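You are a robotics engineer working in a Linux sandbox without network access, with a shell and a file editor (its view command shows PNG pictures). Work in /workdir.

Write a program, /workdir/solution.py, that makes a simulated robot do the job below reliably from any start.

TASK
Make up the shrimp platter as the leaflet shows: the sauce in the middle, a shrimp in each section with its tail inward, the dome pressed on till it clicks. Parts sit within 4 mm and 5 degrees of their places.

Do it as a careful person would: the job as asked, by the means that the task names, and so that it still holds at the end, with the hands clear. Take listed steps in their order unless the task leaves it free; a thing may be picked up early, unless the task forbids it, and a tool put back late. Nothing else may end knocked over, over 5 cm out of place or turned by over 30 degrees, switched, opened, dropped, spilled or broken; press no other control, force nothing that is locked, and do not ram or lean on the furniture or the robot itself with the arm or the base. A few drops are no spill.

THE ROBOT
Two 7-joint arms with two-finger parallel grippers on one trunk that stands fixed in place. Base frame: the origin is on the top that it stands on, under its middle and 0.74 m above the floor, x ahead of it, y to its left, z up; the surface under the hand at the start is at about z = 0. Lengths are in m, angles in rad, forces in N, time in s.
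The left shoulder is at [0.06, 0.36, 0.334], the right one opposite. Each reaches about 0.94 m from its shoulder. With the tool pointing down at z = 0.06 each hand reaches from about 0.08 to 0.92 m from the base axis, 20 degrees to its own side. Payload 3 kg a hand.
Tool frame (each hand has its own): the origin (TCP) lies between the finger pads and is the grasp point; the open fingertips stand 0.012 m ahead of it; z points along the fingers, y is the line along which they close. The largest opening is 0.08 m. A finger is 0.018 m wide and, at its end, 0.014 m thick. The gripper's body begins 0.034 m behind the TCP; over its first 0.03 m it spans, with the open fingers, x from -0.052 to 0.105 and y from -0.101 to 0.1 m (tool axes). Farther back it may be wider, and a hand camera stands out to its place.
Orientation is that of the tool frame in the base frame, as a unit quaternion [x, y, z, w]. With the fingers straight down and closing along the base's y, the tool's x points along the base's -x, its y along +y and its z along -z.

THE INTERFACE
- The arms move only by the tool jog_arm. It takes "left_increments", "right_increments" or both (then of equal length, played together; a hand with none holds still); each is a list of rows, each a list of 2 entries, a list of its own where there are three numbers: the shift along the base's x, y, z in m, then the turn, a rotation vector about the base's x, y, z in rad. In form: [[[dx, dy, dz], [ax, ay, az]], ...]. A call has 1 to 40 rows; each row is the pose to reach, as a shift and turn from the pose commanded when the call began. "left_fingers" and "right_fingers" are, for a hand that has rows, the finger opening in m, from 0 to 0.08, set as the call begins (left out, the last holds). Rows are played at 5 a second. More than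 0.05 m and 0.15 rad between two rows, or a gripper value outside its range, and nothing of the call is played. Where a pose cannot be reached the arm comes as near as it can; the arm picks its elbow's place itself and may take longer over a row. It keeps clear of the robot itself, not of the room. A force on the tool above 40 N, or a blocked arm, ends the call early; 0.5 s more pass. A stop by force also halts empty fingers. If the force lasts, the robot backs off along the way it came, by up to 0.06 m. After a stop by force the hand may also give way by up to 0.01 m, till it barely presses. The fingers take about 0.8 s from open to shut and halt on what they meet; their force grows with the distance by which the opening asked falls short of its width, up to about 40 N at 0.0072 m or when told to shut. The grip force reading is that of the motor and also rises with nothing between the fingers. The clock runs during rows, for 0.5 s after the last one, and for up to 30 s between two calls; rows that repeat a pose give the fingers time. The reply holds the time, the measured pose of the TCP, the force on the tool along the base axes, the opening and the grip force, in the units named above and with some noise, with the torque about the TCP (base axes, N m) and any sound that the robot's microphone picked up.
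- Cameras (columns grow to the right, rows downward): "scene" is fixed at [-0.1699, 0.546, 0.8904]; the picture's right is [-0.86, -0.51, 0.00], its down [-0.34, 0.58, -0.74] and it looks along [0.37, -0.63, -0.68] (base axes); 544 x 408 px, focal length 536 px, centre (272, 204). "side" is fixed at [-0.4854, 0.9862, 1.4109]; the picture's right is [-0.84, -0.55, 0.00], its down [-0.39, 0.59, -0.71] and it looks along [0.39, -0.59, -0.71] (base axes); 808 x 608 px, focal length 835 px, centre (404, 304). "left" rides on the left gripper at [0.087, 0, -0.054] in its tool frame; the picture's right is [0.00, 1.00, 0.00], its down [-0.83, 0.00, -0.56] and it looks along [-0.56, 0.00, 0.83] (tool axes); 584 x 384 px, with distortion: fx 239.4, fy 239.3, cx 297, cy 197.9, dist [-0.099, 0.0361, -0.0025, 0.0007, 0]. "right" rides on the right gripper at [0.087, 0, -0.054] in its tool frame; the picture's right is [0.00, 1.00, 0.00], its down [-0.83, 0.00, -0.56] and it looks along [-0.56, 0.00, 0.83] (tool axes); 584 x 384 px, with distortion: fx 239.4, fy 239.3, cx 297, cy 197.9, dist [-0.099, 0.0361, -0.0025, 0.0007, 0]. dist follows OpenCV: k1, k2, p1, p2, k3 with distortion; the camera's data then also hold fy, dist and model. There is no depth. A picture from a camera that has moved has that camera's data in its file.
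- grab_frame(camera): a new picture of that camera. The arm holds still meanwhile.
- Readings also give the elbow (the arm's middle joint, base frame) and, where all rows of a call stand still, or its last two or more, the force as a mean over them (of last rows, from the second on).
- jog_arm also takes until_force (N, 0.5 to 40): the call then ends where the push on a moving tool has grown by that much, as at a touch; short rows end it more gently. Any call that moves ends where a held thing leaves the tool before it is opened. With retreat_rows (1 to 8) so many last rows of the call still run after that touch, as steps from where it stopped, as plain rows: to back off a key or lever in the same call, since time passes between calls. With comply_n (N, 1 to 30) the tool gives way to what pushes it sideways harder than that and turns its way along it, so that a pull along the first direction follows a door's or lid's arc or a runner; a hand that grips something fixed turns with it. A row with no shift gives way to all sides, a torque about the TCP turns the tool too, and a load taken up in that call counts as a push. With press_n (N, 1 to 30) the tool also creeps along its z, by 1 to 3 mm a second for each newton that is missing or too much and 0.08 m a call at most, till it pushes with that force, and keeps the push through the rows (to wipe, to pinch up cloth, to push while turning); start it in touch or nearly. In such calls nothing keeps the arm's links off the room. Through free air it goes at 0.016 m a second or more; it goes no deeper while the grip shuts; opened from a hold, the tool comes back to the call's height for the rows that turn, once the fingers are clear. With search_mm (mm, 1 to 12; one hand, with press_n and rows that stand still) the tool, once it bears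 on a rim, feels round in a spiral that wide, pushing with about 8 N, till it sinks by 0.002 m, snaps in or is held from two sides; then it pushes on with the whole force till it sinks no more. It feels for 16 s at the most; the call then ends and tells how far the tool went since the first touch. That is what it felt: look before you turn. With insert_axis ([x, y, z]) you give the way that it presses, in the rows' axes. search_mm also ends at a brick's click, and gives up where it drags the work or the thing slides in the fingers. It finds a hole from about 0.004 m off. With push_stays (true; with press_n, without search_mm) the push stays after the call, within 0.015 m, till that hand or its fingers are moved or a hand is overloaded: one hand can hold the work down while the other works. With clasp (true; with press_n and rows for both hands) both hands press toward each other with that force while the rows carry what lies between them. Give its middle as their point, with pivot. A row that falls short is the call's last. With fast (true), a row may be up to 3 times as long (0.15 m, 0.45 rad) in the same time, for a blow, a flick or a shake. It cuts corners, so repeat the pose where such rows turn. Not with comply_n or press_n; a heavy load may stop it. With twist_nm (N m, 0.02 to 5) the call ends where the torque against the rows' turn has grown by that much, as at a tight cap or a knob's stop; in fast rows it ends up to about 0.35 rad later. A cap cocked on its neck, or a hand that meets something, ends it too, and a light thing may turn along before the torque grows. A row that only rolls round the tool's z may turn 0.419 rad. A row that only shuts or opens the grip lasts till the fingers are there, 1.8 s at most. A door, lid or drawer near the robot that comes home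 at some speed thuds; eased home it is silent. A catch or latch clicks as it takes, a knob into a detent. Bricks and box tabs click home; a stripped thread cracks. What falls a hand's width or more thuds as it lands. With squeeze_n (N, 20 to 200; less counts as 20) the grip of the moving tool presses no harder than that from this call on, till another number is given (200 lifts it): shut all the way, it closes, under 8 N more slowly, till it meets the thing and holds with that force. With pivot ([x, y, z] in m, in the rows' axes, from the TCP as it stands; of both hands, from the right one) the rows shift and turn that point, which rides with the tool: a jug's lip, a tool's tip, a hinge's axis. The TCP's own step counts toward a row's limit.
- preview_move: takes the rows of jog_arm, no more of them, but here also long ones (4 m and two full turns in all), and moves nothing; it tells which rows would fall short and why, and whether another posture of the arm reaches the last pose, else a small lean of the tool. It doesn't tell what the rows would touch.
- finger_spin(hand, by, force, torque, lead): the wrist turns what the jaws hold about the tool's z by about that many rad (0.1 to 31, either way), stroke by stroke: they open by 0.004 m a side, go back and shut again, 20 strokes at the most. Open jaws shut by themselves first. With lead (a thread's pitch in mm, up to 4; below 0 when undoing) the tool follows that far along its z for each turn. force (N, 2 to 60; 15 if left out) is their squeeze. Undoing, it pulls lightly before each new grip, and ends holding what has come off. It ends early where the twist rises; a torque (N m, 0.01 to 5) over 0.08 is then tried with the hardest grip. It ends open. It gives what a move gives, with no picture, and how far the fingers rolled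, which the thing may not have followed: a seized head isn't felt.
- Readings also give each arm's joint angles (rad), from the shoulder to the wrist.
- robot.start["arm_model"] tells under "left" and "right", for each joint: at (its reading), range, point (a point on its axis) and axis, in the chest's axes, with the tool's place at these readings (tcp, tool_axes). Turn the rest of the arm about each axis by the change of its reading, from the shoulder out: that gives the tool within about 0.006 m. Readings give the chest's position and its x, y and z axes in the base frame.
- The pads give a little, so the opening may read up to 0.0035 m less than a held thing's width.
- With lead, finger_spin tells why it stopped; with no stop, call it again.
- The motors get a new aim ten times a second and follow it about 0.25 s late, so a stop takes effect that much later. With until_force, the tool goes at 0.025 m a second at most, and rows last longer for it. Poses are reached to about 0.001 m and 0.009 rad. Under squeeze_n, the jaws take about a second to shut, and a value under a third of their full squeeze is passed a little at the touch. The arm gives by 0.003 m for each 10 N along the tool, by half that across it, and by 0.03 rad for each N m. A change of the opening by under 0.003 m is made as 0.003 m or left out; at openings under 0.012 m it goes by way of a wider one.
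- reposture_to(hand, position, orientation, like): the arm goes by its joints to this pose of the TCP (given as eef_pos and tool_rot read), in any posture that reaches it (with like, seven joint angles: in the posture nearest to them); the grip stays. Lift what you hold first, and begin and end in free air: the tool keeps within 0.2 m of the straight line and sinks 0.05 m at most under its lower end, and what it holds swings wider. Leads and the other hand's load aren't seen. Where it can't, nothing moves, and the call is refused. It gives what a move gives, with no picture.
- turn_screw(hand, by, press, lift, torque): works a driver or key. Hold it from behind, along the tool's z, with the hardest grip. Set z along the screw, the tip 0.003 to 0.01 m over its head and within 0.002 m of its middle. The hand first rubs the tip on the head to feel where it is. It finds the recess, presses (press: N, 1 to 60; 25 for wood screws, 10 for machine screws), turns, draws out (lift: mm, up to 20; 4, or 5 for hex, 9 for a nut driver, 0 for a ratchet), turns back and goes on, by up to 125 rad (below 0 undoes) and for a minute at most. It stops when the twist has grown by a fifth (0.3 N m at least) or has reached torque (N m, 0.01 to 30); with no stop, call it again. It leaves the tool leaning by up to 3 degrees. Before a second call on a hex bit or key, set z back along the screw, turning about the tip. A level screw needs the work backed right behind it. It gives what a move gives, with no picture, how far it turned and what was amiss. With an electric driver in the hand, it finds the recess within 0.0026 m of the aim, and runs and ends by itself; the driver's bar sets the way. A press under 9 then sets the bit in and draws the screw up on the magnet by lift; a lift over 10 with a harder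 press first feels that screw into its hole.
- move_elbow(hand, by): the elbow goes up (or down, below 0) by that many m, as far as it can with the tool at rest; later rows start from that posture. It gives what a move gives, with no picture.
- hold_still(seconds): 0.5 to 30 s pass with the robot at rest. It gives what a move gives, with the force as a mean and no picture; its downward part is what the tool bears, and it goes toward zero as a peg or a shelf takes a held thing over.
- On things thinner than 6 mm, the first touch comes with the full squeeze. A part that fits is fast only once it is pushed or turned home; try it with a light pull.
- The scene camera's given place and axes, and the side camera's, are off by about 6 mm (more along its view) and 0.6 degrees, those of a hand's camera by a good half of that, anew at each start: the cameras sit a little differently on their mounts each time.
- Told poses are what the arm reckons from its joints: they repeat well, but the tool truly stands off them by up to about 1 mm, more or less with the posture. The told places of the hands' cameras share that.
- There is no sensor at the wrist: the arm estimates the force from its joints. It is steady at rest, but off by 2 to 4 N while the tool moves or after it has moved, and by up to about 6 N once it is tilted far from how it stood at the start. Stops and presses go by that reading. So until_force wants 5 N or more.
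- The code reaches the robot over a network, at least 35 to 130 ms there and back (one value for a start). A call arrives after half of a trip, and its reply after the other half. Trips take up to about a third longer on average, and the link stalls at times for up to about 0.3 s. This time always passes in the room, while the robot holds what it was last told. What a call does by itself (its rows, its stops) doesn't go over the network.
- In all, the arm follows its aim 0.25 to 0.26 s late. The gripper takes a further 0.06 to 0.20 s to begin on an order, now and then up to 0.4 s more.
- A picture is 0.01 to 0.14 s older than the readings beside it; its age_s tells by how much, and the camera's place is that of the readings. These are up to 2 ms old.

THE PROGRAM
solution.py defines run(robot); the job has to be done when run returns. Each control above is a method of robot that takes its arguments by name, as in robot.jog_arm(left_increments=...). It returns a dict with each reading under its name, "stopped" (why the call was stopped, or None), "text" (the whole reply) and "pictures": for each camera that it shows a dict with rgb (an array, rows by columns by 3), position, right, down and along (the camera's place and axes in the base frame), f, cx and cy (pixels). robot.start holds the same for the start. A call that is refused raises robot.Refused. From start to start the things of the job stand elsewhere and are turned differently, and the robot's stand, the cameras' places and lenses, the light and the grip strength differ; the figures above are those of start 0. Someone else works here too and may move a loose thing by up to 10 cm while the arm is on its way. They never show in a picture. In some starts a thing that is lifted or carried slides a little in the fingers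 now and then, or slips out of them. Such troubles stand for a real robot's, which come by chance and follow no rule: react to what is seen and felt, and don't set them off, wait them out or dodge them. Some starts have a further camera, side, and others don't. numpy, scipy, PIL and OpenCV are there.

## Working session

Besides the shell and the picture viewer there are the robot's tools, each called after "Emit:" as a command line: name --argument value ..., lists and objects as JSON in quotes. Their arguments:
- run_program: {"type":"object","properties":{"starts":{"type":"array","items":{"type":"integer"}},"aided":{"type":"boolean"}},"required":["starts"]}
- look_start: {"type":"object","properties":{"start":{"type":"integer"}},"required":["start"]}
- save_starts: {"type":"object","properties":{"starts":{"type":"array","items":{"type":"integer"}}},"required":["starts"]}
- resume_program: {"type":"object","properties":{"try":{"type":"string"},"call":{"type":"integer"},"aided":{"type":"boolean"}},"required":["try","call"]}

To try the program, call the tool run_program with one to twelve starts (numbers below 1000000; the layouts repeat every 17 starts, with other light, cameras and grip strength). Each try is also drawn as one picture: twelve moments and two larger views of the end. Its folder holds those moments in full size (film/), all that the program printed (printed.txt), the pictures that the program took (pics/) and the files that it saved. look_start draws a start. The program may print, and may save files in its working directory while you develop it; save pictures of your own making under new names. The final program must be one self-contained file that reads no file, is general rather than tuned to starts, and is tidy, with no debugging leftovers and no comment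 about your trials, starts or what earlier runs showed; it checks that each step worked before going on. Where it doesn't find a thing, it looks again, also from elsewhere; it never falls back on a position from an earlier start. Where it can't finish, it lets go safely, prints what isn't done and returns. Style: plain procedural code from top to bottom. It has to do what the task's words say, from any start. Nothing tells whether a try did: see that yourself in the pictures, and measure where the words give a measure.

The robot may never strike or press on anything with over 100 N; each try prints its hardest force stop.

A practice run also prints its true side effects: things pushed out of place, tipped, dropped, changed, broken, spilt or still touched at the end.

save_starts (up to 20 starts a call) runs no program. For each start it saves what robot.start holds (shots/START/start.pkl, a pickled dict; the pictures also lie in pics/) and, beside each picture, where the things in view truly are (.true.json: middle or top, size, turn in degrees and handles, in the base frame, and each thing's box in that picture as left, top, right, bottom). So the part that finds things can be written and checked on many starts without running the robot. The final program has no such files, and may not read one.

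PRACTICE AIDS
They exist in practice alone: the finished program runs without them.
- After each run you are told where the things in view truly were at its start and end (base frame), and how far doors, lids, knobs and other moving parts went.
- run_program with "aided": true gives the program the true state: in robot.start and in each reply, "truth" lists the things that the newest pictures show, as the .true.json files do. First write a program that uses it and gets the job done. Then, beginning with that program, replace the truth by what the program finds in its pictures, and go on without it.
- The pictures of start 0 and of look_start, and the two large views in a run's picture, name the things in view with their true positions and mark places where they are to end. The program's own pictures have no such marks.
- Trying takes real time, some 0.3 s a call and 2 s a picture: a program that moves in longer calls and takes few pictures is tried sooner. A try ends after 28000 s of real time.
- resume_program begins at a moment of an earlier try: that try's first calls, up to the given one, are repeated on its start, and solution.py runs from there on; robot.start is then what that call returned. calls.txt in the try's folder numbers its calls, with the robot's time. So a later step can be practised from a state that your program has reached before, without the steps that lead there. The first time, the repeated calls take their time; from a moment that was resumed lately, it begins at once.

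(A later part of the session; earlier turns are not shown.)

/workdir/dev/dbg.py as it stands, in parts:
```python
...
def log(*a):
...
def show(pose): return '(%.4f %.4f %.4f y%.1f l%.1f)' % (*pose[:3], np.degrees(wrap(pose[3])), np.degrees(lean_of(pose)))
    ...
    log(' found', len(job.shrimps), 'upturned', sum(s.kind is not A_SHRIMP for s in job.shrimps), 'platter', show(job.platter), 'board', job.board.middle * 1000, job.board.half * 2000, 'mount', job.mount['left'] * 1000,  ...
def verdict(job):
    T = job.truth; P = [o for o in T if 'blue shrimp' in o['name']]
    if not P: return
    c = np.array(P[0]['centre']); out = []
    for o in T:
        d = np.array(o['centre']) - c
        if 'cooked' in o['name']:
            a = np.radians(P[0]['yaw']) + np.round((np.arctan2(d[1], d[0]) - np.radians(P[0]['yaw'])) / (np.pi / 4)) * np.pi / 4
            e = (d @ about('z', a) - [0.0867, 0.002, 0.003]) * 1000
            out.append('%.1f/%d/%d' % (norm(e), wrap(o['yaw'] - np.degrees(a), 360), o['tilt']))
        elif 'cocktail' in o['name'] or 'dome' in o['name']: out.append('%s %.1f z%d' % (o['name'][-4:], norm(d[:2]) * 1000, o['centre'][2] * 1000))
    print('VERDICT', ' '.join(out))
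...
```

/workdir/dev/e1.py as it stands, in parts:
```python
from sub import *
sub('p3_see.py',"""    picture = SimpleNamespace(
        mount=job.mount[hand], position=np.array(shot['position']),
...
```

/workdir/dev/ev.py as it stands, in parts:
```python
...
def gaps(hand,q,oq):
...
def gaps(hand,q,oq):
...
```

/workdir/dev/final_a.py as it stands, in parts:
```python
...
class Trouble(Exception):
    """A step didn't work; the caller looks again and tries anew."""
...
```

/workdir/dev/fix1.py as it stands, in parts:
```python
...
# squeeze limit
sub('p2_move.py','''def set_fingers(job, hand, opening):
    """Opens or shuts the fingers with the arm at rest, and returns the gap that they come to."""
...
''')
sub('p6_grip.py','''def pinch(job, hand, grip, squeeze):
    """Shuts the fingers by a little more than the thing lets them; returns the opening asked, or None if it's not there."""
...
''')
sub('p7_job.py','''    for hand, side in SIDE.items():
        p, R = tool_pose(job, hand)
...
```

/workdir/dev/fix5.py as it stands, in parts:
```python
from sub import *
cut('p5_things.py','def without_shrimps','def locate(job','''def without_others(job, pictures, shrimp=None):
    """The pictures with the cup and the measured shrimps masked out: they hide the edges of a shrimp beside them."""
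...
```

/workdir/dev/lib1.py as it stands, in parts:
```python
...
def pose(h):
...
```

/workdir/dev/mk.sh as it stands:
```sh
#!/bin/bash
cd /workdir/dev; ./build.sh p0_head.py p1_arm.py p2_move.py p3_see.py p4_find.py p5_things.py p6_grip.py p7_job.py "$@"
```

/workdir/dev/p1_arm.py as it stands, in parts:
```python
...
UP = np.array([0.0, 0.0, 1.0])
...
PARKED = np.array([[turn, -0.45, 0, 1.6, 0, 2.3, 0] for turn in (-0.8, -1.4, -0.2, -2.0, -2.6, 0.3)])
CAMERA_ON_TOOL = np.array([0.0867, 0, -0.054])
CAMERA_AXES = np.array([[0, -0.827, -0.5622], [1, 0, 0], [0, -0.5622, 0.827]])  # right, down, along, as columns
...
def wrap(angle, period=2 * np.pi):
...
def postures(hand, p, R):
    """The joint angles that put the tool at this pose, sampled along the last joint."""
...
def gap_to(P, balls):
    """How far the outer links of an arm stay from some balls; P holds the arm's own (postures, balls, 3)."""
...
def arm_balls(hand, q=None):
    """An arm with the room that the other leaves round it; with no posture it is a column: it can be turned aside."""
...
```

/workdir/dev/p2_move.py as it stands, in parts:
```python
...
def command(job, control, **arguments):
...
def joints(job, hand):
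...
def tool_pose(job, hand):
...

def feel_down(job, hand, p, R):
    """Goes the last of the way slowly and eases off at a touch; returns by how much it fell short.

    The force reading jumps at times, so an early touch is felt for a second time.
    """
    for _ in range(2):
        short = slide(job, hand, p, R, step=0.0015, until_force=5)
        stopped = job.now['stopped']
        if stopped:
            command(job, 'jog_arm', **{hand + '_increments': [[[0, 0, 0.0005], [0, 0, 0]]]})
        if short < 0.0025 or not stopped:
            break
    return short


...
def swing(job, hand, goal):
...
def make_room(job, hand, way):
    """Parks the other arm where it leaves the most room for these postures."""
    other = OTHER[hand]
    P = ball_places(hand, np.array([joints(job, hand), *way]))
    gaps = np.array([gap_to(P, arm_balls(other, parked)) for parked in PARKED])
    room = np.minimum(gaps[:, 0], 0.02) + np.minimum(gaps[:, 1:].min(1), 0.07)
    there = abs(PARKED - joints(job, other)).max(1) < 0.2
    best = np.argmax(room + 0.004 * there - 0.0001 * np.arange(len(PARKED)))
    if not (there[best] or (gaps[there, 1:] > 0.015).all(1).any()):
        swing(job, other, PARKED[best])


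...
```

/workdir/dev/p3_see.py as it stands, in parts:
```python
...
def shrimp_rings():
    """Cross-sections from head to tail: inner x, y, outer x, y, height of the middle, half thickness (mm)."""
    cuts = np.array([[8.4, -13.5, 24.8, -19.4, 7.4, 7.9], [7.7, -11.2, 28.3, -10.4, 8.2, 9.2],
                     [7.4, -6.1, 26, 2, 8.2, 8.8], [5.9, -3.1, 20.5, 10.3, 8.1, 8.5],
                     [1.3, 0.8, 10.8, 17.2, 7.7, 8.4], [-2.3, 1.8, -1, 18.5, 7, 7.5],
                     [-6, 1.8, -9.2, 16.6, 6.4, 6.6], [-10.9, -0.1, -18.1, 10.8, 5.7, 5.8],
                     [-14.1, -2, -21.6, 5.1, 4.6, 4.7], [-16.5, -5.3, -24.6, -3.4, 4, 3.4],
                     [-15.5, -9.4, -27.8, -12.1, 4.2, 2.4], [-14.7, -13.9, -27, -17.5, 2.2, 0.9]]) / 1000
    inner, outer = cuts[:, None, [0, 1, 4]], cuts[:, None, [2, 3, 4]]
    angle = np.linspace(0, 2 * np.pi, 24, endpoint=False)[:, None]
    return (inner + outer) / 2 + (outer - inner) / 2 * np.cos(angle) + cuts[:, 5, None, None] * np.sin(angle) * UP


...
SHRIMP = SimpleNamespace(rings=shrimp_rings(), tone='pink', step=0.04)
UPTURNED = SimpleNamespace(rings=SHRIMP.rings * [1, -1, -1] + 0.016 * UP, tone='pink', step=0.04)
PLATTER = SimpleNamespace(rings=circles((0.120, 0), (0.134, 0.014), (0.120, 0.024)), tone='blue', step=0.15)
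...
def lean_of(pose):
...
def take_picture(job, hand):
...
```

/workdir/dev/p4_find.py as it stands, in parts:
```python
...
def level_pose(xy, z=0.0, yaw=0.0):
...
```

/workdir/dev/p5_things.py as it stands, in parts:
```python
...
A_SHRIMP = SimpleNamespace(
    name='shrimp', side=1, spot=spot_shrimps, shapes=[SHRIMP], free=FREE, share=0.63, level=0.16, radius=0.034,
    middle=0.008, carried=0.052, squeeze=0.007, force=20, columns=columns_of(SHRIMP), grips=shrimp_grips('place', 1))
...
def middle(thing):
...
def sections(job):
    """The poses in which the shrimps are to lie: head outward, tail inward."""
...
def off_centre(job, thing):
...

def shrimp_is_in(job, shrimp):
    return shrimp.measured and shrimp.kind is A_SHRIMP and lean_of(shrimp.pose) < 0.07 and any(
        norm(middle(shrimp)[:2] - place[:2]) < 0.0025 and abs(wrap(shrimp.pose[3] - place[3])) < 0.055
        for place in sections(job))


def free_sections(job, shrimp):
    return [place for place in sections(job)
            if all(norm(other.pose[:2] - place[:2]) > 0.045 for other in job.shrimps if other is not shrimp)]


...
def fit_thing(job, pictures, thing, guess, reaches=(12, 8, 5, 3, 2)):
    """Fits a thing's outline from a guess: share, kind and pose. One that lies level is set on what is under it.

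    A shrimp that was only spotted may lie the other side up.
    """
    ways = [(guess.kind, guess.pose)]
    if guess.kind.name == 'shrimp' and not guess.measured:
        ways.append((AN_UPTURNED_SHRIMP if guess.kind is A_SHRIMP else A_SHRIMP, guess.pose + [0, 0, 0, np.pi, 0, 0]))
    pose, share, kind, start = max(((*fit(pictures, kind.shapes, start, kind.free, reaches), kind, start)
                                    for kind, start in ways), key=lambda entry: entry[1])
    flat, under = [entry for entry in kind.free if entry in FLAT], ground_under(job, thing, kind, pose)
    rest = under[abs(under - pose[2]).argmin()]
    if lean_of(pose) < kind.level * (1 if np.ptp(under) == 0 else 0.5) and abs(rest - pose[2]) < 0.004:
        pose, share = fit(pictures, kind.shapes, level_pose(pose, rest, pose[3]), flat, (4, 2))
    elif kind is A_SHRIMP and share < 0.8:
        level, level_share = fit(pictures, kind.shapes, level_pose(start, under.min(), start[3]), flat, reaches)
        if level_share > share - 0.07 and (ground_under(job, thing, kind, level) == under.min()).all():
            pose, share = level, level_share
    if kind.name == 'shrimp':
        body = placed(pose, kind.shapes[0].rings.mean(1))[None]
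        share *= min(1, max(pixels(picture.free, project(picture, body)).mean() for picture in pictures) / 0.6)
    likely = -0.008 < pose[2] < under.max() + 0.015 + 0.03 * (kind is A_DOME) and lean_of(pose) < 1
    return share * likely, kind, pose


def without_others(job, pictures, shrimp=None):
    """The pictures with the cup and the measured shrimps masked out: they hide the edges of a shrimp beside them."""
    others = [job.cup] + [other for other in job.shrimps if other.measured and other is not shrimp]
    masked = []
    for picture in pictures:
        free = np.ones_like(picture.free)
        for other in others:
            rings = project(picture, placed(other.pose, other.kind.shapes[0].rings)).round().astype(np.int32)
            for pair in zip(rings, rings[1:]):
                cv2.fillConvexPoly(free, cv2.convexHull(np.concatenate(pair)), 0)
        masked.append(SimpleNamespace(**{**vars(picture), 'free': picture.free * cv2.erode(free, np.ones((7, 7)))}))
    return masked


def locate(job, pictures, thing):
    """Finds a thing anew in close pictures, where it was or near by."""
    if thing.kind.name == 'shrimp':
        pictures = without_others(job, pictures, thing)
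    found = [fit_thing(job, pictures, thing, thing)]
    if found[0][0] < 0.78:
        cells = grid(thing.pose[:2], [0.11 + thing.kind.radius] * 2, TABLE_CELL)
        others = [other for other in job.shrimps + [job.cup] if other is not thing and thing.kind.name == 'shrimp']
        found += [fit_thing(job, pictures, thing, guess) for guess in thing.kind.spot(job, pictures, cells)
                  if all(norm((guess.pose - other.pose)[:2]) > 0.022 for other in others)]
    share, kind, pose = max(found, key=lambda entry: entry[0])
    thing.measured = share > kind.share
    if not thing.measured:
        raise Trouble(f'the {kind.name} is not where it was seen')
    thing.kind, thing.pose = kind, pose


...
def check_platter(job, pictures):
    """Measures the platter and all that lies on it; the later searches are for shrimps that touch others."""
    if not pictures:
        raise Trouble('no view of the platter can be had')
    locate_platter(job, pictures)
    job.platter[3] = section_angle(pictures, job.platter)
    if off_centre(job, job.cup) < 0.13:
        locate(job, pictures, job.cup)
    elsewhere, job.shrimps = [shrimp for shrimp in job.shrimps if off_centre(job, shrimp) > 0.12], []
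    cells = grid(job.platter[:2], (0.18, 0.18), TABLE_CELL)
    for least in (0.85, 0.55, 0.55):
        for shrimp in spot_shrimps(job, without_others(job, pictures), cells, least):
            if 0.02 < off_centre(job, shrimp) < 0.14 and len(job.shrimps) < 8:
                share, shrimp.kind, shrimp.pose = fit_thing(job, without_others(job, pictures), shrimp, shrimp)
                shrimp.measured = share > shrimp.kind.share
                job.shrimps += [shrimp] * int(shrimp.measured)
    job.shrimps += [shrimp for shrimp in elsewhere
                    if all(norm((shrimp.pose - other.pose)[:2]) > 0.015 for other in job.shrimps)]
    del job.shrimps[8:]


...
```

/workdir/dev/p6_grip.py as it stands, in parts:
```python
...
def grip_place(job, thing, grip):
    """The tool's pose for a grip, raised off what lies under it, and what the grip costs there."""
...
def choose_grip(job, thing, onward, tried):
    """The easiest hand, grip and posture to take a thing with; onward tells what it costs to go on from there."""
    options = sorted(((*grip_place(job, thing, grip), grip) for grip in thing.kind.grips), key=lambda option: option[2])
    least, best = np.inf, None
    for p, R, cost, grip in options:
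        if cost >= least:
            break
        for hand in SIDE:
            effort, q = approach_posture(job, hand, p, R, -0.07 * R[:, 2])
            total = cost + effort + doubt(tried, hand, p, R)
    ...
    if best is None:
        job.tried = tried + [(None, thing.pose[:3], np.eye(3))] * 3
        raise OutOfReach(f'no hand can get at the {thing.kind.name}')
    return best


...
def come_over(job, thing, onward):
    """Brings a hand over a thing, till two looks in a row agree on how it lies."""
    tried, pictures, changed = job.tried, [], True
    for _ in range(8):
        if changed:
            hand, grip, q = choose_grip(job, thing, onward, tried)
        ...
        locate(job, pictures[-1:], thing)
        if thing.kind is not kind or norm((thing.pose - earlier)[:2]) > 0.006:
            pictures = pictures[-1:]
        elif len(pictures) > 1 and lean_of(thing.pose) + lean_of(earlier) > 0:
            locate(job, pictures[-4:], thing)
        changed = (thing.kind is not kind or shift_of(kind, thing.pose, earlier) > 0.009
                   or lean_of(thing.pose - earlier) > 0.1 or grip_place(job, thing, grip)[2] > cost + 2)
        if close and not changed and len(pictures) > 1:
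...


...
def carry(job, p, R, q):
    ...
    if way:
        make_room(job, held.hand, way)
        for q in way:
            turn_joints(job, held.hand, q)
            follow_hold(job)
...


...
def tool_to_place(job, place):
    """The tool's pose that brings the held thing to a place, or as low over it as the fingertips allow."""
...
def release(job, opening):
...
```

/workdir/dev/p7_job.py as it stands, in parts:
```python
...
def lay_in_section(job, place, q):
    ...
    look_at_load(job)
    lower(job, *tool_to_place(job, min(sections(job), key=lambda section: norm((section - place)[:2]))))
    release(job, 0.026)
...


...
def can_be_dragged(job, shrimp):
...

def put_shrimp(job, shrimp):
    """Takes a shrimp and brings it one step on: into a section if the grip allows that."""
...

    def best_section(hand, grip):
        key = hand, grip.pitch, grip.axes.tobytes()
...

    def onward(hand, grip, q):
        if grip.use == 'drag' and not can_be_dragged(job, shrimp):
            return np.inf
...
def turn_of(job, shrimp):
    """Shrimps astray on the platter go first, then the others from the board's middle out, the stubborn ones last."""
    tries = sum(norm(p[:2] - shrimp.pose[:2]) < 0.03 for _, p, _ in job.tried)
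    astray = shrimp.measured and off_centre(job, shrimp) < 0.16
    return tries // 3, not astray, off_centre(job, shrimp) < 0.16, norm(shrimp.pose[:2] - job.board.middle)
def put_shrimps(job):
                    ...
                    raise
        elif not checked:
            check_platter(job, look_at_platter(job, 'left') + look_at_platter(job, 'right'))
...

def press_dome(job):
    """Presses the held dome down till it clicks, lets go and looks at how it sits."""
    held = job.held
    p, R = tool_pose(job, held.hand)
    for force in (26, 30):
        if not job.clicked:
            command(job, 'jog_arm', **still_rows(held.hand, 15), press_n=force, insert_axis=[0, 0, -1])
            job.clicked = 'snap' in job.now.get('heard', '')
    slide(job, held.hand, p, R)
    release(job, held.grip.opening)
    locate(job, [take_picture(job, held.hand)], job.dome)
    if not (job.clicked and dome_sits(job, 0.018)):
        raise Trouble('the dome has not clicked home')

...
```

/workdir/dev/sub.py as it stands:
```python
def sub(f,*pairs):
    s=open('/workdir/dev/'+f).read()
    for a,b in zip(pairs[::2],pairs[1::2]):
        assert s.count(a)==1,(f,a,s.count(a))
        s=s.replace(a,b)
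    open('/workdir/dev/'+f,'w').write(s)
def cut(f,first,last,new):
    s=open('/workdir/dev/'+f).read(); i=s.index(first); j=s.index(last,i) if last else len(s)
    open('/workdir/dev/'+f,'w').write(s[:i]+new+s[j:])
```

```bash
cd /workdir/dev; cat > fix6.py <<'EOF'
from sub import *
cut('p3_see.py', "    cuts = np.array([[8.4", "    inner, outer =", """    cuts = np.array([[8.4, -13.5, 24.8, -19.4, 6.8, 7.9], [7.7, -11.2, 28.3, -10.4, 7.6, 9.2],
                     [7.4, -6.1, 26, 2, 7.6, 8.8], [5.9, -3.1, 20.5, 10.3, 7.5, 8.5],
                     [1.3, 0.8, 10.8, 17.2, 7.1, 8.4], [-2.3, 1.8, -1, 18.5, 6.4, 7.5],
                     [-6, 1.8, -9.2, 16.6, 5.8, 6.6], [-10.9, -0.1, -18.1, 10.8, 5.1, 5.8],
                     [-14.1, -2, -21.6, 5.1, 4, 4.7], [-16.5, -5.3, -24.6, -3.4, 3.4, 3.4],
                     [-15.5, -9.4, -27.8, -12.1, 3.6, 2.4], [-14.7, -13.9, -27, -17.5, 1.6, 0.9]]) / 1000
""")
sub('p3_see.py', "+ 0.016 * UP, tone", "+ 0.0154 * UP, tone")
cut('p5_things.py', "def shrimp_is_in", "def free_sections", '''def shrimp_is_in(job, shrimp):
    """Whether a shrimp lies right. One view measures it only roughly, so the finer verdict waits for several."""
    slack = 1 if shrimp.views > 1 else 2
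    return shrimp.views > 0 and shrimp.kind is A_SHRIMP and lean_of(shrimp.pose) < 0.07 * slack and any(
        norm(middle(shrimp)[:2] - place[:2]) < 0.0027 * slack and abs(wrap(shrimp.pose[3] - place[3])) < 0.062 * slack
        for place in sections(job))


''')
sub('p5_things.py', "not guess.measured:", "not guess.views:",
    "if other.measured and other is not shrimp", "if other.views and other is not shrimp",
    "    thing.measured = share > kind.share\n    if not thing.measured:", "    thing.views = len(pictures) * int(share > kind.share)\n    if not thing.views:",
    """                shrimp.measured = share > shrimp.kind.share
                job.shrimps += [shrimp] * int(shrimp.measured)
""", """                if share > shrimp.kind.share:
                    shrimp.views = len(pictures)
                    job.shrimps.append(shrimp)
""")
sub('p6_grip.py', "        job.tried = tried + [(None, thing.pose[:3], np.eye(3))] * 3\n", "",
    "    for _ in range(8):\n        if changed:", "    for look in range(8):\n        if changed:",
    """        if thing.kind is not kind or norm((thing.pose - earlier)[:2]) > 0.006:
            pictures = pictures[-1:]
        elif len(pictures) > 1 and lean_of(thing.pose) + lean_of(earlier) > 0:
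            locate(job, pictures[-4:], thing)
""", """        leans = lean_of(thing.pose) + lean_of(earlier) > 0
        if thing.kind is not kind or norm((thing.pose - earlier)[:2]) > (0.02 if leans else 0.006):
            pictures = pictures[-1:]
        elif len(pictures) > 1 and leans:
            thing.pose = earlier
            locate(job, pictures[-4:], thing)
""", "> cost + 2)", "> cost + 2 + look)",
    '''till two looks in a row agree on how it lies."""''', '''till two looks in a row agree on how it lies; one that leans needs all the views."""''',
    """        make_room(job, held.hand, way)
        for q in way:
""", """        for leg, q in enumerate(way):
            make_room(job, held.hand, way[leg:])
""")
sub('p2_move.py', '''    """Parks the other arm where it leaves the most room for these postures."""''',
    '''    """Parks the other arm where it leaves the most room for these postures, once its shoulder is free to turn."""''',
    """    if not (there[best] or (gaps[there, 1:] > 0.015).all(1).any()):
        swing(job, other, PARKED[best])
""", """    if there[best] or (gaps[there, 1:] > 0.015).all(1).any():
        return
    swept = np.concatenate([arm_balls(other, q)[:3] for q in np.linspace(joints(job, other), PARKED[best], 12)])
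    if gap_to(P[:1], swept)[0] < 0:
        if job.held:
            return
        swing(job, hand, PARKED[0])
    swing(job, other, PARKED[best])
""", """            command(job, 'jog_arm', **{hand + '_increments': [[[0, 0, 0.0005], [0, 0, 0]]]})
""", "            nudge(job, hand, 0.0005)\n",
    "def feel_down(", '''def nudge(job, hand, up):
    """Shifts the tool's aim a little up or down; against something firm, that changes the push."""
    return command(job, 'jog_arm', **{hand + '_increments': [[[0, 0, float(up)], [0, 0, 0]]]})


def feel_down(''')
sub('p7_job.py', "tool_to_place(job, min(sections(job), key=lambda section: norm((section - place)[:2]))))", "tool_to_place(job, place))")
cut('p7_job.py', "def put_shrimp(job", "    def best_section", '''def put_shrimp(job, shrimp, limit):
    """Takes a shrimp, with a grip that costs no more than the limit, and brings it one step on.

    It goes into a section if the grip allows that; one that lay right already is in the way, and is laid aside.
    """
    places, known = [] if shrimp_is_in(job, shrimp) else free_sections(job, shrimp), {}

''')
sub('p7_job.py', "        if grip.use == 'drag' and not can_be_dragged(job, shrimp):", "        if grip_place(job, shrimp, grip)[2] > limit or grip.use == 'drag' and not can_be_dragged(job, shrimp):")
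cut('p7_job.py', "    astray = shrimp.measured", "        elif not checked:", '''    on_platter = off_centre(job, shrimp) < 0.16
    return not (on_platter and shrimp.views), tries // 3, on_platter, norm(shrimp.pose[:2] - job.board.middle)


def put_next_shrimp(job, loose):
    """Works on the first shrimp that a hand can get at; where one is hemmed in, its neighbours go first."""
    for shrimp in sorted(loose, key=lambda shrimp: turn_of(job, shrimp)):
        apart = [norm((other.pose - shrimp.pose)[:2]) for other in job.shrimps]
        near = [(job.shrimps[k], 10) for k in np.argsort(apart) if apart[k] < 0.07]
        for chosen, limit in near + [(shrimp, np.inf)]:
            try:
                return put_shrimp(job, chosen, limit)
            except OutOfReach:
                continue
    raise Trouble('no hand can get at the shrimps that are left')


def put_shrimps(job):
    """A shrimp goes into each section; then all of them and the cup are measured from several sides."""
    checked = True
    for _ in range(24):
        loose = [shrimp for shrimp in job.shrimps if not shrimp_is_in(job, shrimp)]
        if loose:
            put_next_shrimp(job, loose)
            checked = False
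''')
cut('p7_job.py', "def press_dome", "    if not (job.clicked and dome_sits", '''def press_dome(job):
    """Presses the held dome down a millimetre at a time till it clicks, lets go and looks at how it sits."""
    hand = job.held.hand
    aim = tool_pose(job, hand)[0][2]
    for _ in range(18):
        if job.clicked or job.now[hand + '_force'][2] > 32:
            break
        job.clicked = 'snap' in nudge(job, hand, -0.001).get('heard', '')
        aim -= 0.001
    nudge(job, hand, tool_pose(job, hand)[0][2] - aim)
    release(job, job.held.grip.opening)
    locate(job, [take_picture(job, hand)], job.dome)
''')
EOF
python fix6.py; grep -n "measured" p*.py | grep -v "^plat\|^plan\|^probe"; sed -n 110,192p p3_see.py; cat p4_find.py
```

```text
p4_find.py:195:                                     measured=False))
p5_things.py:149:    """The pictures with the cup and the measured shrimps masked out: they hide the edges of a shrimp beside them."""
p7_job.py:164:    """A shrimp goes into each section; then all of them and the cup are measured from several sides."""
    """Points of a shape that lie on its outline in the picture, with their pixel places and outward normals."""
    count = shape.rings.shape[1]
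    points = shape.rings.reshape(-1, 3)
    uv = project(picture, placed(pose, points))
    hulls = [first + cv2.convexHull(uv[first:first + 2 * count].astype(np.float32), returnPoints=False)[:, 0]
             for first in range(0, len(points) - count, count)]
    found = []
    for hull in hulls:
        after = np.roll(hull, -1)
        sides = uv[after] - uv[hull]
        length = norm(sides, axis=1) + 1e-9
        along = np.r_[0, np.cumsum(length)]
        marks = np.arange(1e-6, along[-1], 2.0)
        k = np.searchsorted(along, marks) - 1
        part = ((marks - along[k]) / length[k])[:, None]
        found.append(np.c_[points[hull[k]] * (1 - part) + points[after[k]] * part,
                           uv[hull[k]] + sides[k] * part, sides[k, ::-1] * [1, -1] / length[k, None]])
    found = np.concatenate(found)
    found = found[pixels(picture.free, found[None, :, 3:5])[0] > 0.99]
    for hull in hulls:
        normals = (np.roll(uv[hull], -1, 0) - uv[hull])[:, ::-1] * [1, -1]
        found = found[((found[:, 3:5] + 0.3 * found[:, 5:]) @ normals.T > (uv[hull] * normals).sum(1)).any(1)]
    found = found[::1 + len(found) // 300]
    return found[:, :3], found[:, 3:5], found[:, 5:]


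def find_edges(picture, shape, pose, reach):
    """For each point of the outline: the edge within reach pixels across it, and whether that edge is clear."""
    points, uv, normals = outline(picture, shape, pose)
    if not len(points):
        return points, uv, normals, np.zeros(0, bool)
    across = np.arange(-reach - 4, reach + 4.01, 0.25)
    lines = uv[:, None] + across[:, None] * normals[:, None]
    tone = pixels(getattr(picture, shape.tone), lines)
    if shape.tone == 'pink':
        tone = np.minimum(tone, np.percentile(tone[:, :8], 60))
    step = ndimage.correlate1d(tone, np.r_[np.ones(10), 0, -np.ones(10)] / 10, axis=1)[:, 12:-12]
    rough = across[12:-12][(step * np.exp(-0.2 * (across[12:-12] / reach) ** 2)).argmax(1)]
    colour = pixels(picture.rgb, lines)
    if shape.tone == 'pink':
        colour -= 0.8 * colour.mean(2, keepdims=True)
    slope = norm(colour[:, 4:] - colour[:, :-4], axis=2) * np.exp(-0.5 * ((across[2:-2] - rough[:, None]) / 1.7) ** 2)
    fine = across[2:-2][slope.argmax(1)]
    return points, uv + fine[:, None] * normals, normals, step.max(1) > shape.step


def misses(picture, pose, edges):
    points, uv, normals, clear = edges
    return ((project(picture, placed(pose, points)) - uv) * normals).sum(1)[clear]


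def softened(errors, scale):
    """Errors that count less and less as they grow beyond a scale."""
    return np.sign(errors) * scale * np.sqrt(np.log1p((errors / scale) ** 2))


def fit(pictures, shapes, pose, free, reaches=(8, 5, 3, 2)):
    """Moves the free entries of a pose till the outline lies on the edges; also returns the share of it that does.

    Blur and shadows make a shrimp look thicker or thinner all round; that swell is found along with its pose.
    """
    pose, swell = np.array(pose, float), 0.0
    pairs = [(picture, shape) for picture in pictures for shape in shapes]
    unit = np.array([0.001, 0.001, 0.001, 0.04, 0.04, 0.04])[free]
    stiffness = np.r_[np.full(len(free), 0.2), 1 if shapes[0].tone == 'pink' else 100]
    for reach in reaches:
        edges = [find_edges(picture, shape, pose, reach) for picture, shape in pairs]
        if sum(edge[3].sum() for edge in edges) < 20:
            return pose, 0.0

        def errors(change):
            trial = pose.copy()
            trial[free] += change[:-1] * unit
            off = np.concatenate([misses(pair[0], trial, edge) for pair, edge in zip(pairs, edges)]) + change[-1]
            return np.r_[softened(off, 0.25 * reach), stiffness * change]
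        change = least_squares(errors, np.zeros(len(free) + 1), max_nfev=12).x
        pose[free] += change[:-1] * unit
        swell = change[-1]
    edges = [find_edges(picture, shape, pose, 4) for picture, shape in pairs]
    near = sum((abs(misses(pair[0], pose, edge) + swell) < 1.1).sum() for pair, edge in zip(pairs, edges))
    return pose, near / max(sum(len(edge[0]) for edge in edges), 40)


# ---------------------------------------------------------------- finding the things

def grid(middle, half, cell):
    """x, y of the cells of a map."""
    xs, ys = (np.arange(m - h, m + h + cell / 2, cell) for m, h in zip(middle, half))
    return np.stack(np.meshgrid(xs, ys, indexing='ij'), -1)


TABLE_CELL = 0.002
TABLE = grid((0.35, 0.06), (0.39, 0.74), TABLE_CELL)


def plan_view(pictures, tone, cells, height):
    """A tone on a level plane, and where it was seen; steep views count most."""
    P = np.dstack([cells, np.full(cells.shape[:2], height)])
    total = weights = 0
    for picture in pictures:
        uv = project(picture, P)
        rays = P - picture.position
        weight = (pixels(picture.free, uv) > 0.99) * (rays[..., 2] / norm(rays, axis=2)) ** 16
        total = total + weight * pixels(getattr(picture, tone), uv)
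        weights = weights + weight
    return (total / (weights + 1e-12)).astype(np.float32), weights > 1e-6


def match(view, seen, inside, around, faint, enough=0.8):
    """How well a view is high on one mask and low on the other, from -1 to 1; contrast under faint counts less."""
    def moments(mask):
        weight, first, second = (cv2.filter2D(seen * view ** power, -1, np.float32(mask / mask.sum()),
                                              borderType=cv2.BORDER_CONSTANT) for power in range(3))
        return weight, first / (weight + 1e-4), second / (weight + 1e-4)
    (seen_inside, high, high_square), (seen_around, low, low_square) = moments(inside), moments(around)
    spread = (high_square + low_square) / 2 - ((high + low) / 2) ** 2
    score = (high - low) / 2 / np.sqrt(np.maximum(spread, 0) + faint ** 2)
    return score * (np.minimum(seen_inside, seen_around) > enough)


def band(inner, outer, size, cell):
    radius = norm(grid((0, 0), [cell * round(size / cell)] * 2, cell), axis=2)
    return (radius >= inner) & (radius < outer)


def best_cell(score, cells):
    return cells[np.unravel_index(score.argmax(), score.shape)], score.max()


def level_pose(xy, z=0.0, yaw=0.0):
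    return np.array([xy[0], xy[1], z, yaw, 0, 0])


def on_table(job, cells):
    """The cells that lie before the leaflet and the wall and beside the robot."""
    clear = room_gap(job, np.dstack([cells, np.zeros(cells.shape[:2])])) > 0.008
    return clear & (beside_feet(cells) > -0.005) & (norm(cells, axis=2) > 0.055)


def find_leaflet(job, pictures):
    """The foot of the leaflet: a straight edge from wood to paper, 0.42 m long, with blue print behind it."""
    blue, seen = plan_view(pictures, 'blue', TABLE, 0.0)
    paper = np.float32((blue > 0.2) & (blue < 0.8)) - np.float32(blue > 0.8) * 0.5
    printed = np.roll(ndimage.uniform_filter(np.float32(blue > 0.8), (30, 200)), -25, axis=0) > 0.03
    likely = printed & (abs(TABLE[..., 0] - 0.49) < 0.15) & (abs(TABLE[..., 1]) < 0.55)
    best = (0.5, None)
    for yaw in np.radians(np.arange(-8, 8.1, 1)):
        x, y = np.moveaxis(grid((0, 0), (0.06, 0.26), TABLE_CELL) @ about('z', yaw)[:2, :2], 2, 0)
        inside = (x >= 0) & (x < 0.012) & (abs(y) < 0.21)
        around = (x > -0.012) & (x < 0.012) & (abs(y) < 0.25) & ~inside
        xy, score = best_cell(match(paper, seen, inside, around, 0.1) * likely, TABLE)
        if score > best[0]:
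            best = score, SimpleNamespace(foot=np.r_[xy, 0], yaw=yaw, half_width=0.215)
    return best[1]


def spot_platter(job, pictures):
    cells = TABLE[::2, ::2]
    blue, seen = plan_view(pictures, 'blue', cells, 0.014)
    score = match(np.clip(blue, 0, 1.5), seen, band(0.1, 0.13, 0.16, 0.004), band(0.138, 0.155, 0.16, 0.004), 0.5)
    xy, score = best_cell(score * on_table(job, cells), cells)
    if score < 0.5:
        raise Trouble('the platter is not seen')
    return level_pose(xy)


def section_angle(pictures, platter):
    """The direction of one of the platter's sections: halfway between two ribs."""
    angle = np.radians(np.arange(0, 360, 0.25))
    ring = np.c_[np.cos(angle), np.sin(angle), 0 * angle]
    P = platter[:3] + np.arange(0.045, 0.112, 0.002)[:, None, None] * ring + 0.0105 * UP
    profile = 0
    for picture in pictures:
        uv = project(picture, P)
        light = np.log(pixels(picture.rgb, uv).sum(2) + 20)
        plain = (pixels(picture.free, uv) > 0.99) & (pixels(picture.blue, uv) > 0.8)
        plain = ndimage.minimum_filter(plain, (3, 21), mode='wrap')
        slope = np.minimum(abs(np.roll(light, 1, 1) - np.roll(light, -1, 1)), 0.15) * plain
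        profile = profile + slope.reshape(-1, 180).sum(0) / (plain.reshape(-1, 180).sum(0) + 10)
    return angle[ndimage.gaussian_filter1d(profile, 6, mode='wrap').argmax()] - np.pi / 8


def calibrate(job, pictures, platter):
    """Finds how the cameras sit on the hands, from the platter's outline in views from several sides."""
    platter = platter.copy()
    mounts = [job.mount[hand] for hand in SIDE]
    expected = np.array([0.002, 0.002, 0.004, 0.006, 0.006, 0.006])
    for reach in (10, 6, 3, 2):
        edges = [find_edges(picture, PLATTER, platter, reach) for picture in pictures]

        def errors(x):
            platter[:2], mounts[0][:], mounts[1][:] = x[:2], x[2:8], x[8:]
            off = np.concatenate([misses(picture, platter, edge) for picture, edge in zip(pictures, edges)])
            return np.r_[0.25 * softened(off, 0.2 * reach), mounts[0] / expected, mounts[1] / expected]
        errors(least_squares(errors, np.r_[platter[:2], mounts[0], mounts[1]], x_scale=0.001, max_nfev=15).x)
    return platter


def bluer_than_wood(job, pictures, by):
    blue, seen = plan_view(pictures, 'blue', TABLE, 0.008)
    off_platter = norm(TABLE - job.platter[:2], axis=2) > 0.142
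    return (cv2.medianBlur(blue, 5) > by) & seen & on_table(job, TABLE) & off_platter


def find_board(job, pictures):
    """The cutting board, as a rectangle."""
    patches, count = ndimage.label(ndimage.binary_opening(bluer_than_wood(job, pictures, 0.65), iterations=4))
    boxes = [cv2.minAreaRect(TABLE[patches == k + 1].astype(np.float32)) for k in range(count)]
    boxes = [box for box in boxes if norm(np.sort(box[1]) - [0.255, 0.28]) < 0.05]
    if not boxes:
        return None
    middle, size, turn = min(boxes, key=lambda box: norm(np.sort(box[1]) - [0.255, 0.28]))
    return SimpleNamespace(middle=np.array(middle), half=np.array(size) / 2, axes=about('z', np.radians(turn))[:2, :2])


def find_clutter(job, pictures):
    """A map of what stands on the table and isn't part of the job."""
    other = bluer_than_wood(job, pictures, 0.25) & ~on_board(job.board, TABLE, 0.01)
    for thing in things(job):
        other &= norm(TABLE - thing.pose[:2], axis=2) > thing.kind.radius + 0.005
    return ndimage.binary_erosion(ndimage.binary_closing(other, iterations=10), iterations=4)


def on_board(board, xy, margin):
    return (abs((xy - board.middle) @ board.axes) < board.half + margin).all(-1)


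def spot_cup(job, pictures, cells):
    white, seen = plan_view(pictures, 'white', cells, 0.042)
    score = match(white, seen, band(0.019, 0.026, 0.04, TABLE_CELL), band(0.03, 0.037, 0.04, TABLE_CELL), 0.1)
    xy, score = best_cell(score * on_table(job, cells), cells)
    return [SimpleNamespace(kind=A_CUP, pose=level_pose(xy, 0.006), score=score)] if score > 0.5 else []


def spot_dome(job, pictures, cells):
    """What looks most like the dome's rim and knob, on the table and at two heights over it."""
    beside = band(0.116, 0.122, 0.14, TABLE_CELL) | band(0.132, 0.138, 0.14, TABLE_CELL)
    found = []
    for height in (0, 0.014, 0.028):
        white, seen = plan_view(pictures, 'white', cells, height + 0.005)
        rim = match(np.clip(white - cv2.GaussianBlur(white, (0, 0), 4), -0.15, 0.15), seen,
                    band(0.125, 0.129, 0.14, TABLE_CELL), beside, 0.01, 0.5)
        white, seen = plan_view(pictures, 'white', cells, height + 0.08)
        knob = match(white, seen, band(0, 0.012, 0.03, TABLE_CELL), band(0.02, 0.028, 0.03, TABLE_CELL), 0.05, 0.5)
        xy, score = best_cell((rim + ndimage.maximum_filter(knob, 3)) * on_table(job, cells), cells)
        if score > 0.8:
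            found.append(SimpleNamespace(kind=A_DOME, pose=level_pose(xy, height)))
    return found


def plan_mask(shape, yaw):
    half = round(0.042 / TABLE_CELL)
    mask = np.zeros((2 * half + 1,) * 2, np.uint8)
    corners = ((shape.rings @ about('z', yaw).T)[..., 1::-1] / TABLE_CELL + half) * 16
    for k in range(len(corners) - 1):
        cv2.fillConvexPoly(mask, cv2.convexHull(corners[k:k + 2].reshape(-1, 2).astype(np.int32)), 1, shift=4)
    return mask > 0


def spot_shrimps(job, pictures, cells, least=0.55, enough=0.45):
    """What looks like a shrimp, either side up, the best first."""
    pink, seen = plan_view(pictures, 'pink', cells, 0.012)
    pink = np.clip(cv2.GaussianBlur(pink, (0, 0), 0.8), -0.1, 0.2)
    ways = [(kind, yaw) for kind in (A_SHRIMP, AN_UPTURNED_SHRIMP) for yaw in np.radians(np.arange(0, 360, 10))]
    score, way = np.zeros(pink.shape), np.zeros(pink.shape, int)
    for k, (kind, yaw) in enumerate(ways):
        mask = plan_mask(kind.shapes[0], yaw)
        around = (ndimage.distance_transform_edt(~mask) < 5) & ~ndimage.binary_dilation(mask)
        alike = match(pink, seen, ndimage.binary_erosion(mask), around, 0.03, enough)
        way[alike > score] = k
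        score = np.maximum(score, alike)
    score *= on_table(job, cells)
    found = []
    while score.max() > least:
        peak = np.unravel_index(score.argmax(), score.shape)
        kind, yaw = ways[way[peak]]
        found.append(SimpleNamespace(kind=kind, pose=level_pose(cells[peak], 0.005, yaw), score=score[peak],
                                     measured=False))
        score[norm(cells - cells[peak], axis=2) < 0.028] = 0
    return found
```

```bash
cd /workdir/dev; python - <<'EOF'
from sub import *
sub('p4_find.py', """        found.append(SimpleNamespace(kind=kind, pose=level_pose(cells[peak], 0.005, yaw), score=score[peak],
                                     measured=False))
""", """        found.append(SimpleNamespace(kind=kind, pose=level_pose(cells[peak], 0.005, yaw), score=score[peak], views=0))
""")
sub('dbg.py', "def verdict(job):", """_nudge = nudge
def nudge(job, hand, up):
    r = _nudge(job, hand, up)
    if up < 0 or up > 0.0006: log(' nudge %.1f z %.1f F' % (up * 1000, r[hand + '_eef_pos'][2] * 1000), r[hand + '_force'], r.get('heard', ''))
    return r
_ps = put_shrimp
def put_shrimp(job, shrimp, limit):
    try: return _ps(job, shrimp, limit)
    except OutOfReach: log(' OUT OF REACH', show(shrimp.pose), limit); raise
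_cp = check_platter
def check_platter(job, pictures):
    _cp(job, pictures); out = []
    for t in job.shrimps:
        if t.views > 1 and t.kind is A_SHRIMP and off_centre(job, t) < 0.13:
            s = min(sections(job), key=lambda s: norm(s[:2] - t.pose[:2]))
            out.append('%.1f/%.1f%s' % (norm((middle(t) - s[:3])[:2]) * 1000, np.degrees(wrap(t.pose[3] - s[3])), '' if shrimp_is_in(job, t) else '!'))
    log(' CHECK', *out)
def verdict(job):""")
EOF
./mk.sh dbg.py; awk 'length>120' p[0-7]_*.py; python -c "import ast;ast.parse(open('/workdir/solution.py').read())"; python -m pyflakes ../solution.py | head; grep -n "^68[0-9]\|^88[5-9]\|^79[0-3]" ../runs/046_start411/calls.txt | cut -c1-140
```

```text
680:680 944.2 s jog_arm
681:681 945.5 s reposture_to
682:682 946.5 s hold_still
683:683 947.5 s jog_arm
684:684 948.6 s reposture_to
685:685 949.4 s jog_arm
686:686 952.8 s jog_arm
687:687 953.9 s jog_arm
688:688 955.5 s jog_arm
689:689 956.8 s jog_arm
790:790 1118.7 s reposture_to
791:791 1119.4 s jog_arm
792:792 1122.6 s jog_arm
793:793 1123.8 s jog_arm
885:885 1280.0 s hold_still
886:886 1280.1 s grab_frame
887:887 1281.9 s jog_arm
888:888 1284.5 s reposture_to
889:889 1287.0 s reposture_to
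python3.13: No module named pyflakes
```

Emit:
resume_program --try "046_start411" --call 686 --aided true

```text
start 411: the program ran to its end; ended at 1398 s after 290 calls; force stops 1, the hardest at 40 N; side effects: none; picture: runs/051_start411/film.png
truly, at the start (base frame, m): blue shrimp platter middle [0.269, 0.2, 0.012], turned 88.0 degrees; cocktail sauce cup middle [0.203, -0.083, 0.026], turned 27.0 degrees; cooked shrimp middle [0.405, -0.343, 0.008], turned -166.0 degrees; cooked shrimp middle [0.371, 0.011, 0.008], turned -162.0 degrees; cooked shrimp middle [0.242, 0.005, 0.008], turned 152.0 degrees; cooked shrimp middle [0.469, 0.2, 0.008], turned 16.0 degrees; cooked shrimp middle [0.4, -0.185, 0.016], turned 107.0 degrees; cooked shrimp middle [0.034, -0.186, 0.008], turned 167.0 degrees; cooked shrimp middle [0.485, 0.009, 0.008], turned -43.0 degrees; cooked shrimp middle [0.3, -0.225, 0.016], turned -31.0 degrees; clear platter dome middle [0.354, 0.514, 0.042], turned 7.0 degrees; shrimp platter leaflet middle [0.592, -0.265, 0.133], turned -90.0 degrees; blue cutting board middle [0.308, -0.16, 0.004], turned -90.0 degrees; chicken piece middle [0.317, -0.36, 0.02], turned -97.0 degrees
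truly, at the end (base frame, m): blue shrimp platter middle [0.268, 0.201, 0.012], turned 88.0 degrees; cocktail sauce cup middle [0.267, 0.2, 0.025], turned 27.0 degrees; cooked shrimp middle [0.267, 0.115, 0.015], turned -92.0 degrees; cooked shrimp middle [0.205, 0.14, 0.015], turned -138.0 degrees; cooked shrimp middle [0.329, 0.263, 0.015], turned 44.0 degrees; cooked shrimp middle [0.268, 0.287, 0.015], turned 88.0 degrees; cooked shrimp middle [0.328, 0.139, 0.015], turned -47.0 degrees; cooked shrimp middle [0.181, 0.2, 0.015], turned -179.0 degrees; cooked shrimp middle [0.207, 0.263, 0.015], turned 133.0 degrees; cooked shrimp middle [0.355, 0.202, 0.015], turned -3.0 degrees; clear platter dome middle [0.268, 0.201, 0.056], turned -28.0 degrees; blue cutting board middle [0.308, -0.16, 0.004], turned -90.0 degrees
The shrimp platter is made up and its dome has clicked home.
VERDICT  cup 1.4 z25 0.7/0/0 1.0/-1/0 1.8/1/0 1.3/0/0 0.6/0/0 2.0/3/0 0.4/0/0 2.0/-1/0 dome 0.0 z56
calls 285 pics 50 time 1398 cpu 62
```

```bash
cd /workdir/dev; W=190 ./lg 051_start411 0 1200 "choose\|PRINT\|STOP\|SHORT\|REFUSED\|found\|REACH\|lifted\|CHECK\|nudge\|feel" | head -90
```

```text
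[53] CHECK 0.8/-0.7 0.8/3.4 4.7/0.1! 1.0/0.0 1.9/-1.3 2.9/-2.5! 0.8/-1.5 1.0/-1.3
[53] found 8 upturned 0 platter (0.269 0.201 0.000 y-1.5) board [ 307. -160.] [278. 252.] mount [ 1.6 -1.5 3.6 1.4 4.1 -1.7] [ 1.1 1. 2.6 1.2 -2.4 3.9]
[53] CH (0.179 0.199 0.007 y178.6) right place op 27 dir -85 pitch -12 follow 0.30 cost 5.2 rise 1.4 [1. 0.5 0.3 2. 0. 0.8 1.2]
[66] feel 1.5 [-0.5 0.1 -1.4] z 24.9 F [ 1.4 -0.7 2.4]
[68] lifted gap 19.3 20 N
[74] feel 0.3 [ 0.2 -0. -0.1] z 25.9 F [ 1.6 -1.3 -0.6]
[78] CH (0.206 0.261 0.007 y131.0) right place op 27 dir 95 pitch 0 follow 0.30 cost 1.5 rise 0.0 [ 1.2 0.6 0.2 1.8 -0.1 0.8 -1. ]
[90] feel 1.2 [ 0.2 0.1 -1.1] z 23.6 F [ 0.7 -1.4 0.8]
[92] lifted gap 19.6 19 N
[98] feel 0.4 [-0.4 -0. 0.2] z 23.8 F [-0.1 -1. 0.4]
[130] REF it found no way there [ 1.9 0.5 -0.7 1.9 -0. 0.9 -1.3]
[131] REF it found no way there [ 1.9 0.5 -0.7 1.9 -0. 0.9 -1.3]
[134] CHECK 2.5/0.1 0.8/-0.7 0.8/3.6! 0.7/-1.0 0.9/-0.0 1.8/-1.1 0.8/-1.7 1.0/-1.2
[134] CH (0.270 0.288 0.007 y92.1) right place op 27 dir 95 pitch 0 follow 0.30 cost 1.5 rise 0.0 [ 1.1 0.7 0.1 1.6 -0. 0.8 -0.5]
[146] feel 1.2 [ 0.2 -0. -1.2] z 23.6 F [ 1.7 -1. 0.6]
[148] lifted gap 19.6 20 N
[154] feel 0.7 [ 0.5 0.4 -0.4] z 24.6 F [ 1. 0.3 -0.4]
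[185] REF it found no way there [ 1.9 0.5 -0.7 1.9 -0. 0.9 -1.3]
[186] REF it found no way there [ 1.9 0.5 -0.7 1.9 -0. 0.9 -1.3]
[187] REF it found no way there [ 1.9 0.5 -0.7 1.9 -0. 0.9 -1.3]
[190] CHECK 2.9/0.1! 1.0/-0.3 0.6/-0.6 1.1/-1.0 1.8/-0.9 1.3/0.4 1.1/-1.3 0.8/-1.1
[190] CH (0.182 0.199 0.007 y178.3) right place op 27 dir -85 pitch -12 follow 0.30 cost 5.2 rise 1.4 [1. 0.5 0.3 2. 0. 0.8 1.2]
[202] feel 1.6 [ 0.4 -0.4 -1.4] z 25.2 F [ 1.3 -1.6 0.7]
[204] lifted gap 19.6 19 N
[210] feel 1.1 [ 0.8 -0.1 -0.7] z 26.6 F [ 1. -2.1 -1.1]
[245] CHECK 2.4/2.9 1.0/-0.3 0.6/-0.7 1.1/-0.8 1.9/-1.2 1.4/0.3 1.2/-1.4 0.6/-1.0
[245] choose dome (0.355 0.511 0.000 y0.0) left place [ 0. 0. 71.] op 56 dir -60 pitch 8 cost 0.7 rise 0.0 [-0.7 -0.2 0.2 2.8 0.1 0.7 -3.1]
[259] feel 0.3 [-0.1 -0.2 -0.2] z 79.6 F [0.4 0.6 0.2]
[261] lifted gap 28.8 39 N
[274] feel 1.1 [-0.1 0.3 -1.5] z 95.2 F [ 0.4 0.7 -1.8]
[275] nudge -1.0 z 94.7 F [0.2, 0.8, -1.5] 
[276] nudge -1.0 z 94.7 F [-0.7, 1.3, 2.1] 
[277] nudge -1.0 z 94.6 F [-1.9, 0.5, 9.0] 
[278] nudge -1.0 z 94.5 F [-3.5, 3.6, 12.1] 
[279] nudge -1.0 z 94.5 F [-2.8, 2.0, 15.6] 
[280] STOP jog_arm stopped in row 1 (left hand): the force on the tool passed its limit at 40 N (th 'snap' {}
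[280] nudge -1.0 z 93.5 F [-2.9, 0.9, 0.3] snap
[281] nudge 4.3 z 95.3 F [-0.2, 2.0, -13.8] 
[285] PRINT The shrimp platter is made up and its dome has clicked home.
[285] PRINT VERDICT cup 1.4 z25 0.7/0/0 1.0/-1/0 1.8/1/0 1.3/0/0 0.6/0/0 2.0/3/0 0.4/0/0 2.0/-1/0 dome 0.0 z56
[285] PRINT calls 285 pics 50 time 1398 cpu 62
```

```bash
cd /workdir/dev; python - <<'EOF'
from sub import *
sub('p7_job.py', "    aim = tool_pose(job, hand)[0][2]\n", "", "        aim -= 0.001\n", "",
    "    nudge(job, hand, tool_pose(job, hand)[0][2] - aim)\n", "    nudge(job, hand, ARM_GIVE * job.now[hand + '_force'][2])\n")
sub('p1_arm.py', "CAMERA_ON_TOOL = ", "ARM_GIVE = 0.0003  # how far the tool yields for each newton along it\nCAMERA_ON_TOOL = ")
EOF
./mk.sh dbg.py
```

```text
(no output)
```

Emit:
resume_program --try "046_start411" --call 792 --aided true

```text
start 411: the program ran to its end; ended at 1598 s after 314 calls; force stops 1, the hardest at 40 N; side effects: none; picture: runs/052_start411/film.png
truly, at the start (base frame, m): blue shrimp platter middle [0.269, 0.2, 0.012], turned 88.0 degrees; cocktail sauce cup middle [0.203, -0.083, 0.026], turned 27.0 degrees; cooked shrimp middle [0.405, -0.343, 0.008], turned -166.0 degrees; cooked shrimp middle [0.371, 0.011, 0.008], turned -162.0 degrees; cooked shrimp middle [0.242, 0.005, 0.008], turned 152.0 degrees; cooked shrimp middle [0.469, 0.2, 0.008], turned 16.0 degrees; cooked shrimp middle [0.4, -0.185, 0.016], turned 107.0 degrees; cooked shrimp middle [0.034, -0.186, 0.008], turned 167.0 degrees; cooked shrimp middle [0.485, 0.009, 0.008], turned -43.0 degrees; cooked shrimp middle [0.3, -0.225, 0.016], turned -31.0 degrees; clear platter dome middle [0.354, 0.514, 0.042], turned 7.0 degrees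; shrimp platter leaflet middle [0.592, -0.265, 0.133], turned -90.0 degrees; blue cutting board middle [0.308, -0.16, 0.004], turned -90.0 degrees; chicken piece middle [0.317, -0.36, 0.02], turned -97.0 degrees
truly, at the end (base frame, m): blue shrimp platter middle [0.269, 0.202, 0.012], turned 88.0 degrees; cocktail sauce cup middle [0.268, 0.2, 0.025], turned 27.0 degrees; cooked shrimp middle [0.267, 0.115, 0.015], turned -92.0 degrees; cooked shrimp middle [0.205, 0.14, 0.015], turned -138.0 degrees; cooked shrimp middle [0.329, 0.263, 0.015], turned 44.0 degrees; cooked shrimp middle [0.268, 0.289, 0.015], turned 87.0 degrees; cooked shrimp middle [0.328, 0.14, 0.015], turned -48.0 degrees; cooked shrimp middle [0.182, 0.201, 0.015], turned 177.0 degrees; cooked shrimp middle [0.209, 0.263, 0.015], turned 134.0 degrees; cooked shrimp middle [0.355, 0.202, 0.015], turned -3.0 degrees; clear platter dome middle [0.269, 0.202, 0.056], turned -28.0 degrees; blue cutting board middle [0.308, -0.16, 0.004], turned -90.0 degrees
truly, parts that move: third window sash turns from 0 (shut) to 80 (open) degrees: 0 at the start, 0 to 0 on the way, 0 at the end
The shrimp platter is made up and its dome has clicked home.
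VERDICT  cup 2.2 z25 1.0/0/0 2.4/-1/0 2.1/1/0 2.0/-1/0 1.6/-1/0 2.0/-1/0 1.2/1/0 1.3/-1/0 dome 0.0 z56
calls 312 pics 52 time 1598 cpu 62
```

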